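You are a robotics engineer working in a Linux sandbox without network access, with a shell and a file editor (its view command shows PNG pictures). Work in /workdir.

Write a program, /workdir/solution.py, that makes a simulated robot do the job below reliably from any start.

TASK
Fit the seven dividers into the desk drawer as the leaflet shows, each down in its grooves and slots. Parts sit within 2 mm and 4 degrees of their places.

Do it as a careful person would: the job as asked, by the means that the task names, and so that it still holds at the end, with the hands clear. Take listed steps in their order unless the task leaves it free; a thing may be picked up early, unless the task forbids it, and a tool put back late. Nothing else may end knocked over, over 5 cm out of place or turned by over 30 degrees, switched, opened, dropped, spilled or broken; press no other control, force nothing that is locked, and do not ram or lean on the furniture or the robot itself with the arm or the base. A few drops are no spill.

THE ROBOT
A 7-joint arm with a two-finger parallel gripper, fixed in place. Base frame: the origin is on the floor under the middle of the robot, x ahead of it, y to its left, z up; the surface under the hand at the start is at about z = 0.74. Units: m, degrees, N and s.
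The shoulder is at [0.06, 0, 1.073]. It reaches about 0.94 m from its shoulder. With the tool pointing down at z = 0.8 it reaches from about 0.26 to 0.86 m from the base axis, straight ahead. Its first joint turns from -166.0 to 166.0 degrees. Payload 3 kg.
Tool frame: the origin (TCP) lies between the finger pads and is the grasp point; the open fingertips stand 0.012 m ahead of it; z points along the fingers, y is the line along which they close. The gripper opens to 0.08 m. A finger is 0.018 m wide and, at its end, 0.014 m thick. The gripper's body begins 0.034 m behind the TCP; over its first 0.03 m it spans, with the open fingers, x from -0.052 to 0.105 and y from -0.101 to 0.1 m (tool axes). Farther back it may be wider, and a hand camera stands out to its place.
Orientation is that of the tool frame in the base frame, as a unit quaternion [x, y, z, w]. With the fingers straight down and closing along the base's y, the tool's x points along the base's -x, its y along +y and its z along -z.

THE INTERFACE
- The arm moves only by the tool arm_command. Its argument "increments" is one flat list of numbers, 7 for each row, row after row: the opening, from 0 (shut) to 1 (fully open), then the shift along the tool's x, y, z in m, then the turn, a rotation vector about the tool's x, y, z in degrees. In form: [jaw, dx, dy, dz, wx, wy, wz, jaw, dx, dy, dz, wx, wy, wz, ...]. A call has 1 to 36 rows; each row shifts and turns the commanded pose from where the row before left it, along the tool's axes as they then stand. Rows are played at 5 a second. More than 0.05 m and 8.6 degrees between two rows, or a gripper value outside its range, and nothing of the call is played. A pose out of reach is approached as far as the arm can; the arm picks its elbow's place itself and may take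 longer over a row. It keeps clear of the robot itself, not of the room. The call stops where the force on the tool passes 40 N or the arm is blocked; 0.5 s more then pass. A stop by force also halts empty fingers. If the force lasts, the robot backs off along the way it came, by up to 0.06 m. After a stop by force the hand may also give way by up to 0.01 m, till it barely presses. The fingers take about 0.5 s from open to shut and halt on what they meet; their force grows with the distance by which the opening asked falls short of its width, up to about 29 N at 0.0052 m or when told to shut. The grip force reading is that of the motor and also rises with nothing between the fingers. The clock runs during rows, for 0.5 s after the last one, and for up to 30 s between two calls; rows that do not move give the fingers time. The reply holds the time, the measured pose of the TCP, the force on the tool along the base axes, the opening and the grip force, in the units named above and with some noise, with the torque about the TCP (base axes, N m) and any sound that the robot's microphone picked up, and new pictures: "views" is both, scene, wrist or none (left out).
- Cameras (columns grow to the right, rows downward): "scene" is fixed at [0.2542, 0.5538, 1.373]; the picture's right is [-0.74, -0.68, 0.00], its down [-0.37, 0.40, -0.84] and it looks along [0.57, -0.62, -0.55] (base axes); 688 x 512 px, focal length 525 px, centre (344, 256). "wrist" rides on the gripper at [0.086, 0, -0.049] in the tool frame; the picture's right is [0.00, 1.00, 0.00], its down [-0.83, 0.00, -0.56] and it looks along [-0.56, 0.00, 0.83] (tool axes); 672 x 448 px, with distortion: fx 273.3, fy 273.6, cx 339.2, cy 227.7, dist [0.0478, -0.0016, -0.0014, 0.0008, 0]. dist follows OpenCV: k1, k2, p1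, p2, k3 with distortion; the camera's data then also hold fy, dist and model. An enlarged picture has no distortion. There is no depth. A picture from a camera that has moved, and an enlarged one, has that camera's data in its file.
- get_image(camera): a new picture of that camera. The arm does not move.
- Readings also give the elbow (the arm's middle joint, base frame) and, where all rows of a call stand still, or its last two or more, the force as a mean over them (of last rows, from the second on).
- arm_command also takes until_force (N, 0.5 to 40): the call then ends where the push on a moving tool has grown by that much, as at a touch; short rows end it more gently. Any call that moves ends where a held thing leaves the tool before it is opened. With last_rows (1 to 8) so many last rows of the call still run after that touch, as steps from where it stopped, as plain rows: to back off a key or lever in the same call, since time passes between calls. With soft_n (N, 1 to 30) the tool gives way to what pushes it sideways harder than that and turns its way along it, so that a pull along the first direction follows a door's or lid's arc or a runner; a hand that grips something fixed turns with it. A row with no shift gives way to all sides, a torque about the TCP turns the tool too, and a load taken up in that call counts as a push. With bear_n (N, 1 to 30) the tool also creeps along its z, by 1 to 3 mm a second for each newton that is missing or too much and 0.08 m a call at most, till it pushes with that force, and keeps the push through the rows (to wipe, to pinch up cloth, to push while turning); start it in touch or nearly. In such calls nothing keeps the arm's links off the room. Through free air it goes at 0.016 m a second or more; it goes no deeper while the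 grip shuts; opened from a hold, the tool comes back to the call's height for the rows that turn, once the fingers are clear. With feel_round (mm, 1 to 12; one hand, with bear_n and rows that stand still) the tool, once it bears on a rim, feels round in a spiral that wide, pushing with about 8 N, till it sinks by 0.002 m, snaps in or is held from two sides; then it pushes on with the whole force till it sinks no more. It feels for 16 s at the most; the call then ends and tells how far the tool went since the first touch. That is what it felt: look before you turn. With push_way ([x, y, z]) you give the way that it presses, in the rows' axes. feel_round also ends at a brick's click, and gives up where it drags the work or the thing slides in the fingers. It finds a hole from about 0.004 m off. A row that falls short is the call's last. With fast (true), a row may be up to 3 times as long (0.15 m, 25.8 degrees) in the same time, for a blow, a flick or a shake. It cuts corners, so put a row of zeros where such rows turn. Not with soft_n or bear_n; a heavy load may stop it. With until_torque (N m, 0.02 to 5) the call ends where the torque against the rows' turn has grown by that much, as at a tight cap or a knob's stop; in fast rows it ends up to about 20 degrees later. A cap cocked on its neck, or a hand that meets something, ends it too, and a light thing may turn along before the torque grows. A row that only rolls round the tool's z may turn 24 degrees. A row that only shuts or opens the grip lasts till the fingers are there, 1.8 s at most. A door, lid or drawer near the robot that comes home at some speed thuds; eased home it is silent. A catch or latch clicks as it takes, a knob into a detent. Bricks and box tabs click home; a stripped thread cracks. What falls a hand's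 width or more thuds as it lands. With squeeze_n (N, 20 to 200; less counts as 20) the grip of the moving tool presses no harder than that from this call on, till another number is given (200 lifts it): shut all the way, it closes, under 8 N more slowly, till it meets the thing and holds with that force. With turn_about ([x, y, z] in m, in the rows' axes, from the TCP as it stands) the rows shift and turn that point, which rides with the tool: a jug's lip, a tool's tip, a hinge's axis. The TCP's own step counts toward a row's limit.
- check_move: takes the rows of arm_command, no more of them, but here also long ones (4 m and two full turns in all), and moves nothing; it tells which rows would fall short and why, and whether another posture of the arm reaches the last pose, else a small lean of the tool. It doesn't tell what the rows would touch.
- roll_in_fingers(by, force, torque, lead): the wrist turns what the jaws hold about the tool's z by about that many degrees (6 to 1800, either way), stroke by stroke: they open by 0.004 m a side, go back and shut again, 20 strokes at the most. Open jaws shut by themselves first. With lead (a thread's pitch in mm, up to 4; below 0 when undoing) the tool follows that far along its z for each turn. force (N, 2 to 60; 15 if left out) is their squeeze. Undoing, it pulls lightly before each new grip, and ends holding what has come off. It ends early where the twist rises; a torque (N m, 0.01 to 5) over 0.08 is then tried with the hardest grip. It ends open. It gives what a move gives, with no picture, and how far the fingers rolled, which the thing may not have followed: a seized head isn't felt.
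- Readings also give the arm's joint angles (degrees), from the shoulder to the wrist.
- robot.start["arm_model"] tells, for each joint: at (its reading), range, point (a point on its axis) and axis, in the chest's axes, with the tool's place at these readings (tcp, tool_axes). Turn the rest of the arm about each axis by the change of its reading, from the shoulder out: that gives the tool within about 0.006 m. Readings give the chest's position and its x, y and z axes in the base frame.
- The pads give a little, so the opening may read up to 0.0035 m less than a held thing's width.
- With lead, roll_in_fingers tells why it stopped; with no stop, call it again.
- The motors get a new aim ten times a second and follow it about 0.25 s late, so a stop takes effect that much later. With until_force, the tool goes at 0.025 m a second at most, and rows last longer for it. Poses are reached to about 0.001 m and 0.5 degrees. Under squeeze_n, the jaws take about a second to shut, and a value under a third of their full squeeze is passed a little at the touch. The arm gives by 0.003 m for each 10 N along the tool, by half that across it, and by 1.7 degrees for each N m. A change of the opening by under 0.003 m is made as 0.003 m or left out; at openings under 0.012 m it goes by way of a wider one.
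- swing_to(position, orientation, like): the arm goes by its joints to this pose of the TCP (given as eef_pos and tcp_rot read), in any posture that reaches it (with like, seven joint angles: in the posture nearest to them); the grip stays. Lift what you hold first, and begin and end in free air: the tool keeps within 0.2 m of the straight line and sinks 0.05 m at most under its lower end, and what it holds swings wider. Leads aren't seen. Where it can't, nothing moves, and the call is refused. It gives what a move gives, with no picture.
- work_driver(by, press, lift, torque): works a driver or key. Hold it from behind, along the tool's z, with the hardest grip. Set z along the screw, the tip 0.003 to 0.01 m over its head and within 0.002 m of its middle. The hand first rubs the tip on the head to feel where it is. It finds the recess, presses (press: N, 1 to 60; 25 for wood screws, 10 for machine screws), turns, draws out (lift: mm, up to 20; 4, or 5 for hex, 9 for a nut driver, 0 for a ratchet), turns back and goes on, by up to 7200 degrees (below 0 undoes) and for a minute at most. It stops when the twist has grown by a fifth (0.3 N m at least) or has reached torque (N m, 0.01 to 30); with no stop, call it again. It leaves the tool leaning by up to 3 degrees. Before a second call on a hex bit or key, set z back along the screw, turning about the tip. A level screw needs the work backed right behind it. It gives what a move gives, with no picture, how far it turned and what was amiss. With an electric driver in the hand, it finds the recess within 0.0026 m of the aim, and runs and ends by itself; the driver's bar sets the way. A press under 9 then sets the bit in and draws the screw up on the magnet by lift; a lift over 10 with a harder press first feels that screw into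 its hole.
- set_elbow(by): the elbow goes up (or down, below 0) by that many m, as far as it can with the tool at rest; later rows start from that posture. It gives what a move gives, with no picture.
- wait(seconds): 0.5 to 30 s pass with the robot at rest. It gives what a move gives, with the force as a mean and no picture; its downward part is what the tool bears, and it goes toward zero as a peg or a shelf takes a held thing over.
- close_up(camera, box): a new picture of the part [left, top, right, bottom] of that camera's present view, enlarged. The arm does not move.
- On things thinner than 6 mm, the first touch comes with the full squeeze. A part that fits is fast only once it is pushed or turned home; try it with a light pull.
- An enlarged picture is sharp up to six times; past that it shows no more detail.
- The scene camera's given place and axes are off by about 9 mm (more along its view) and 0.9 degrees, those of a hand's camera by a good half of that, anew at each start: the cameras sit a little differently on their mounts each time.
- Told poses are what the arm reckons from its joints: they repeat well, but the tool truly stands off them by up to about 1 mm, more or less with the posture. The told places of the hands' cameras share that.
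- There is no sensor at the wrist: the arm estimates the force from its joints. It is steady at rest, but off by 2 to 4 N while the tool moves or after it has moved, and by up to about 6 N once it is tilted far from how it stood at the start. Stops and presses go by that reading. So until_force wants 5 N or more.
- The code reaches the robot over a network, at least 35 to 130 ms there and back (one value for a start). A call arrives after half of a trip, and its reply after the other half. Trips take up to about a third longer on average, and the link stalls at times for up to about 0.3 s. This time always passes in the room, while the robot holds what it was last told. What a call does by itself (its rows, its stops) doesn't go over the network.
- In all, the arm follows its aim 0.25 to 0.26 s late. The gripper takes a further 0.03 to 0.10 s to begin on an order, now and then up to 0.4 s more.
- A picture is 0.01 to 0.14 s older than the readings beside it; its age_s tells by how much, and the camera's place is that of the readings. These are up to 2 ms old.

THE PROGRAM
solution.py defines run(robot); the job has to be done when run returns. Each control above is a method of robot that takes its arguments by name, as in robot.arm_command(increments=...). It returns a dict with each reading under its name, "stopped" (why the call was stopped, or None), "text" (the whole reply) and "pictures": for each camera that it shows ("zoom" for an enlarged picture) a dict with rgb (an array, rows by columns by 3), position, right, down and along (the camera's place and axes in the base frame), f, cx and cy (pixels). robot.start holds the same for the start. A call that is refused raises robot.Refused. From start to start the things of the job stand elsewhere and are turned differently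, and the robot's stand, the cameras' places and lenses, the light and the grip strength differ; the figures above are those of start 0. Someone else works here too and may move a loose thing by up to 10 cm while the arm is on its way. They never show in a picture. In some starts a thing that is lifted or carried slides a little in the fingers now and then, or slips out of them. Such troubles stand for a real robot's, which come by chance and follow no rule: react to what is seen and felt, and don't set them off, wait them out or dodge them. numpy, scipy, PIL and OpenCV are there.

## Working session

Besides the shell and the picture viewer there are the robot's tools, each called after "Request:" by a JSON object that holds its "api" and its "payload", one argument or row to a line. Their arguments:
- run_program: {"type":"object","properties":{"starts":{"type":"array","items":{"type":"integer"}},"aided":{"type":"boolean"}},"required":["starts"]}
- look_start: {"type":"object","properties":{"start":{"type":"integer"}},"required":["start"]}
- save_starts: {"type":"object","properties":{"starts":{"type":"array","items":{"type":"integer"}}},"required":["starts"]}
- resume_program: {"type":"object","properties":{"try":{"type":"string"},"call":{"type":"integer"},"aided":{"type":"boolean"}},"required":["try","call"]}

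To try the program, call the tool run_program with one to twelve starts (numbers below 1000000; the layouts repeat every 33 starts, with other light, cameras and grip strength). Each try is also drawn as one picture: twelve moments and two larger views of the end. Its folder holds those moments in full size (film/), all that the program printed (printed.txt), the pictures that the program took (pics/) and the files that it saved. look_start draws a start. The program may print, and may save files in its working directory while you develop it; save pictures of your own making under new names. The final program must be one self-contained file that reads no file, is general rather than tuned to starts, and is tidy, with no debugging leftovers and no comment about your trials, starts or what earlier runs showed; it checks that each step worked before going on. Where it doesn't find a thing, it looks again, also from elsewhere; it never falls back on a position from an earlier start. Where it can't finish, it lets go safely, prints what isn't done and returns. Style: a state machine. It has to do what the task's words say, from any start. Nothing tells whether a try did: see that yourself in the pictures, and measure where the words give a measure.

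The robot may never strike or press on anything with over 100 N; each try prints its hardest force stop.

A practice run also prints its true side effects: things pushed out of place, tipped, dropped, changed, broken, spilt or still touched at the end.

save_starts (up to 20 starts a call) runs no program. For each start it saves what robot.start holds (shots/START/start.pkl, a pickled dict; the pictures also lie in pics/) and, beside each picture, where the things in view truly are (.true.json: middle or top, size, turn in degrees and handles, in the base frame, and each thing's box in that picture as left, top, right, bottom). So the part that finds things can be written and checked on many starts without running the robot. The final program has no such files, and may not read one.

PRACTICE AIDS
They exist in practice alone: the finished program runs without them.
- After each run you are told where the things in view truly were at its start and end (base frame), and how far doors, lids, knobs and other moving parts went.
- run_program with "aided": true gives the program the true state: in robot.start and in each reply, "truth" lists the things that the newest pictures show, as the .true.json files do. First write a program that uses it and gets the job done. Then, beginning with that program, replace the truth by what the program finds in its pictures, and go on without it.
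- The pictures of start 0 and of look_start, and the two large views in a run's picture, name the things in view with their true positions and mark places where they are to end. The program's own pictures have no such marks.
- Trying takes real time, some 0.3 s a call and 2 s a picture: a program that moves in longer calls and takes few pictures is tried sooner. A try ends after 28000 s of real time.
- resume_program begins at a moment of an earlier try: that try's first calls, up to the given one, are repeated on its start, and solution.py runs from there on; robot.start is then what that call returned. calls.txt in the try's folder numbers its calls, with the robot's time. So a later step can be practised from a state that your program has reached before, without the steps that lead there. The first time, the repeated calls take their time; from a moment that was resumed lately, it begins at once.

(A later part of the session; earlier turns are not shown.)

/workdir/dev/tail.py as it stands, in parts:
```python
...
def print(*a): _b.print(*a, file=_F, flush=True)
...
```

View /workdir/dev/o.png

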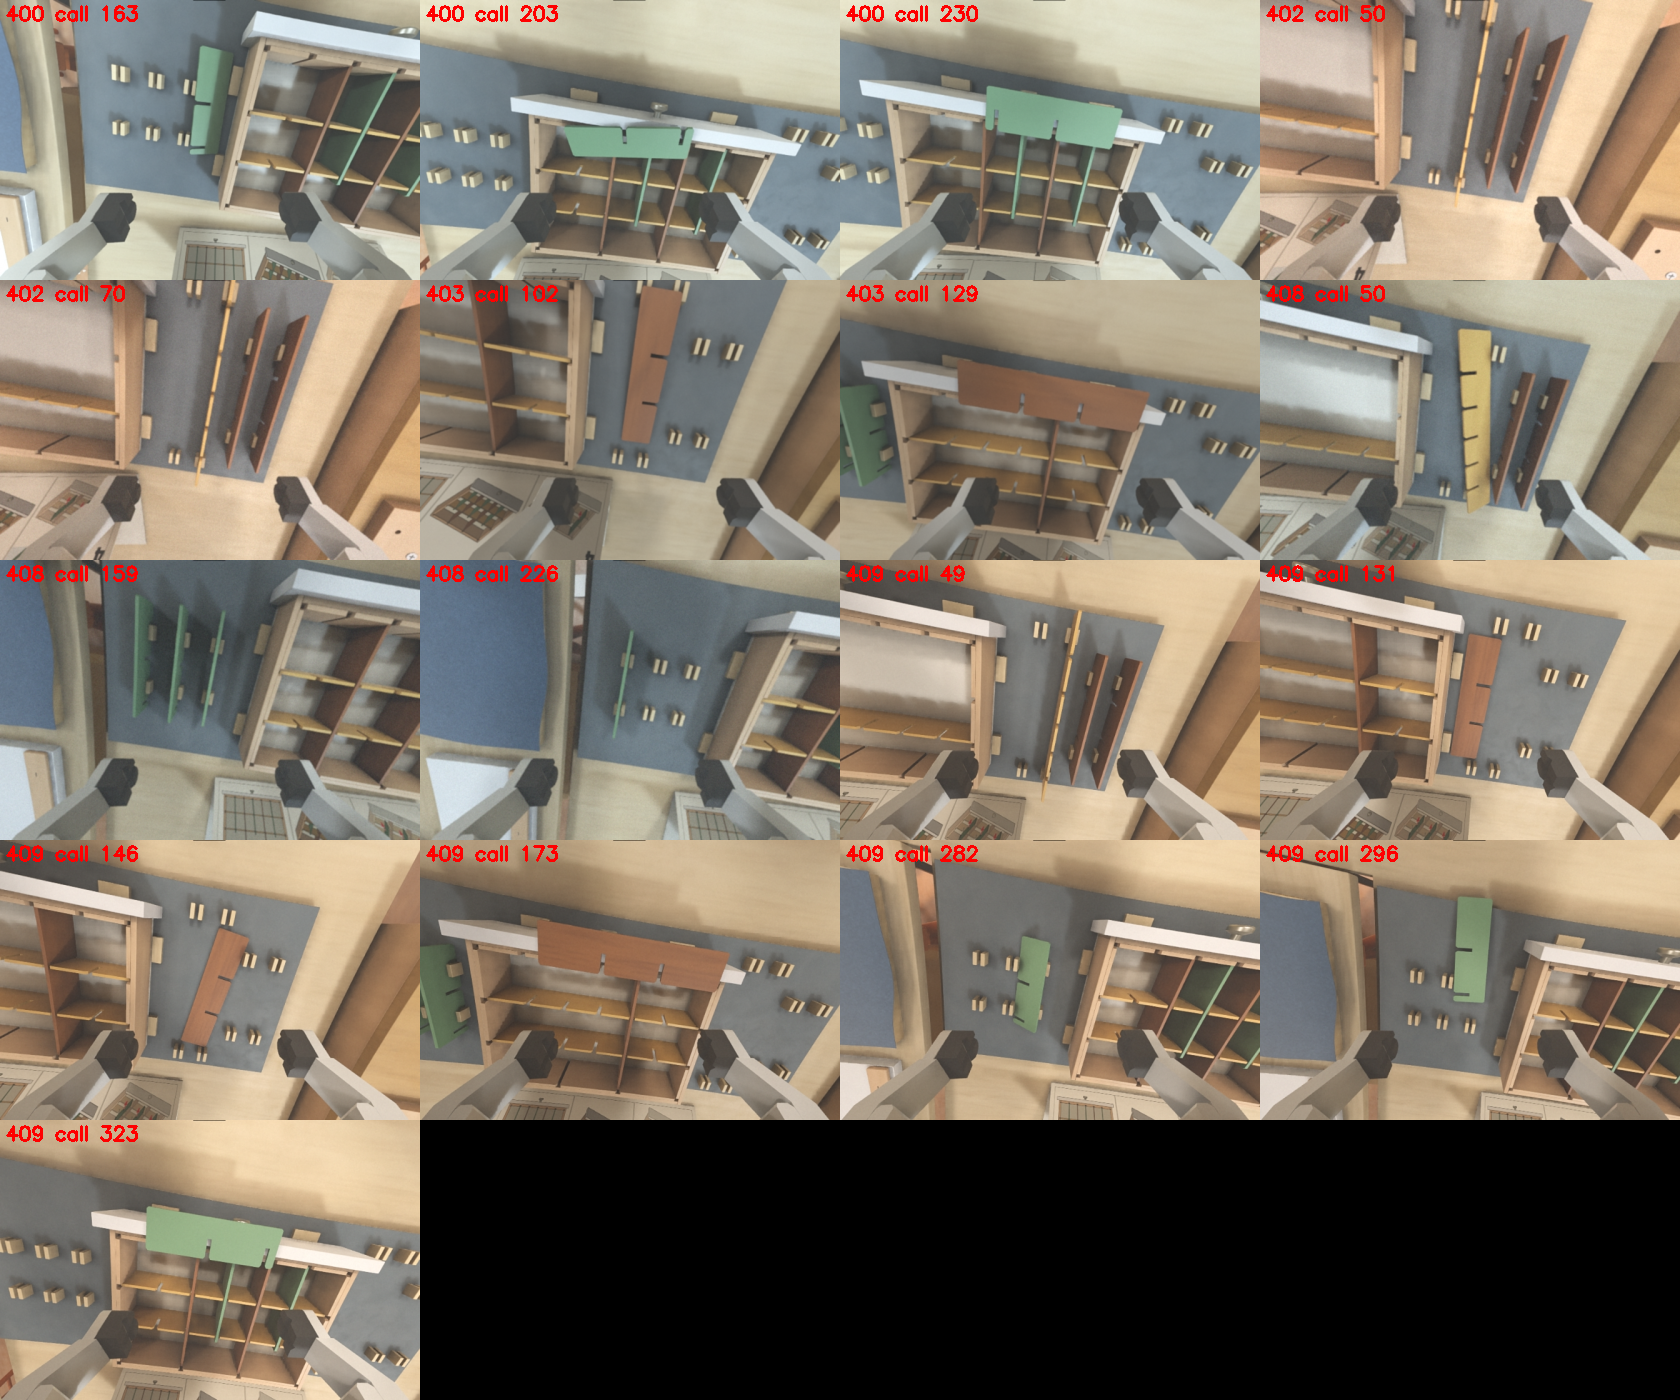

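View /workdir/dev/o2.png

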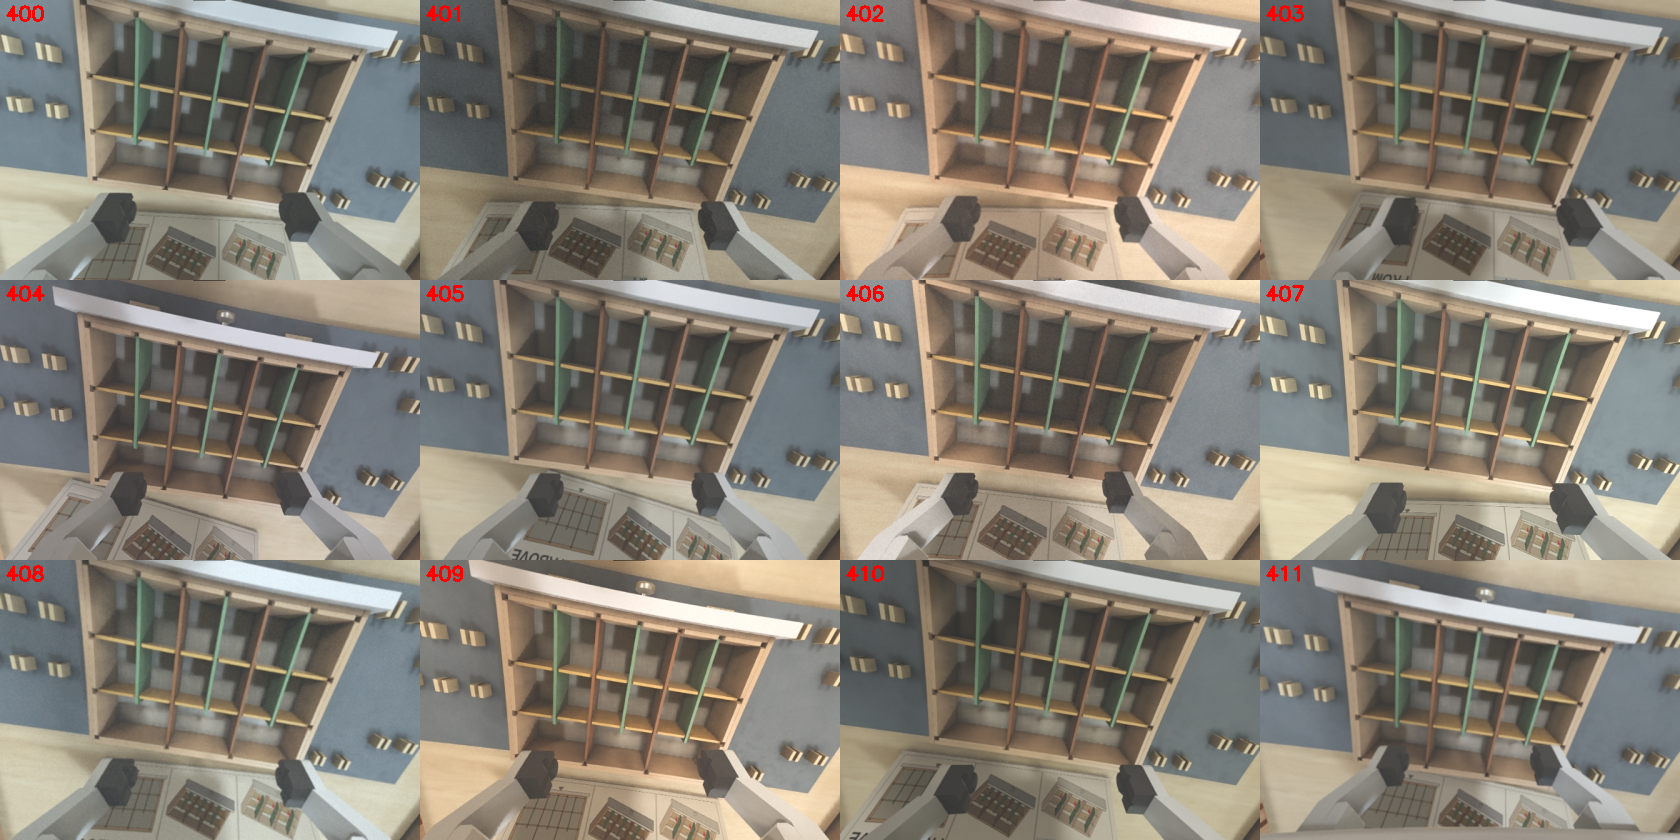

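```bash
cd /workdir; python3 - <<'E'
import numpy as np
D={400:(0,(708,-60),[(761,-60),(691,-60),(725,-10),(725,-110),(695,40),(695,-60),(695,-160)]),
401:(0,(658,-10),[(710,-10),(640,-10),(675,40),(675,-60),(645,90),(644,-10),(644,-110)]),
402:(0,(658,-10),[(710,-10),(640,-10),(675,40),(675,-60),(645,90),(645,-10),(644,-110)]),
403:(0,(657,40),[(710,40),(640,40),(674,90),(675,-10),(643,140),(644,40),(644,-60)]),
404:(45,(543,529),[(580,566),(531,516),(519,576),(591,506),(463,590),(533,519),(604,449)]),
405:(0,(658,-10),[(711,-10),(641,-10),(675,40),(675,-60),(644,90),(645,-10),(645,-110)]),
406:(0,(658,-60),[(710,-61),(640,-60),(675,-10),(675,-110),(644,40),(645,-60),(645,-161)]),
407:(45,(507,493),[(545,531),(495,481),(484,541),(555,471),(427,555),(498,484),(569,414)]),
408:(45,(472,528),[(510,566),(460,516),(449,577),(521,506),(393,590),(463,519),(534,449)]),
409:(45,(578,493),[(616,530),(566,481),(555,541),(625,470),(498,554),(569,483),(640,413)]),
410:(0,(658,90),[(710,90),(640,90),(676,140),(675,40),(645,190),(645,90),(645,-11)]),
411:(45,(543,529),[(580,566),(530,516),(519,576),(591,505),(463,589),(533,520),(604,449)])}
P=np.array([(35,0),(-35,0),(0,50),(0,-50),(-30.75,100),(-30.75,0),(-30.75,-100)])+(17.5,0)
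for s,(a,c,p) in D.items():
    a=np.radians(a); R=np.array([[np.cos(a),-np.sin(a)],[np.sin(a),np.cos(a)]])
    print(s,'worst %.1f mm'%np.linalg.norm((np.array(p)-c)@R-P,axis=1).max(),end='; ')
E
echo; md5sum solution.py runs/034_start411/solution.py
```

```text
400 worst 0.5 mm; 401 worst 0.8 mm; 402 worst 0.8 mm; 403 worst 0.8 mm; 404 worst 1.3 mm; 405 worst 0.8 mm; 406 worst 1.1 mm; 407 worst 1.3 mm; 408 worst 1.6 mm; 409 worst 0.9 mm; 410 worst 1.0 mm; 411 worst 1.3 mm; 
57ff41b4bdc8f8f5f10e1ebdc67e3d71  solution.py
57ff41b4bdc8f8f5f10e1ebdc67e3d71  runs/034_start411/solution.py
```

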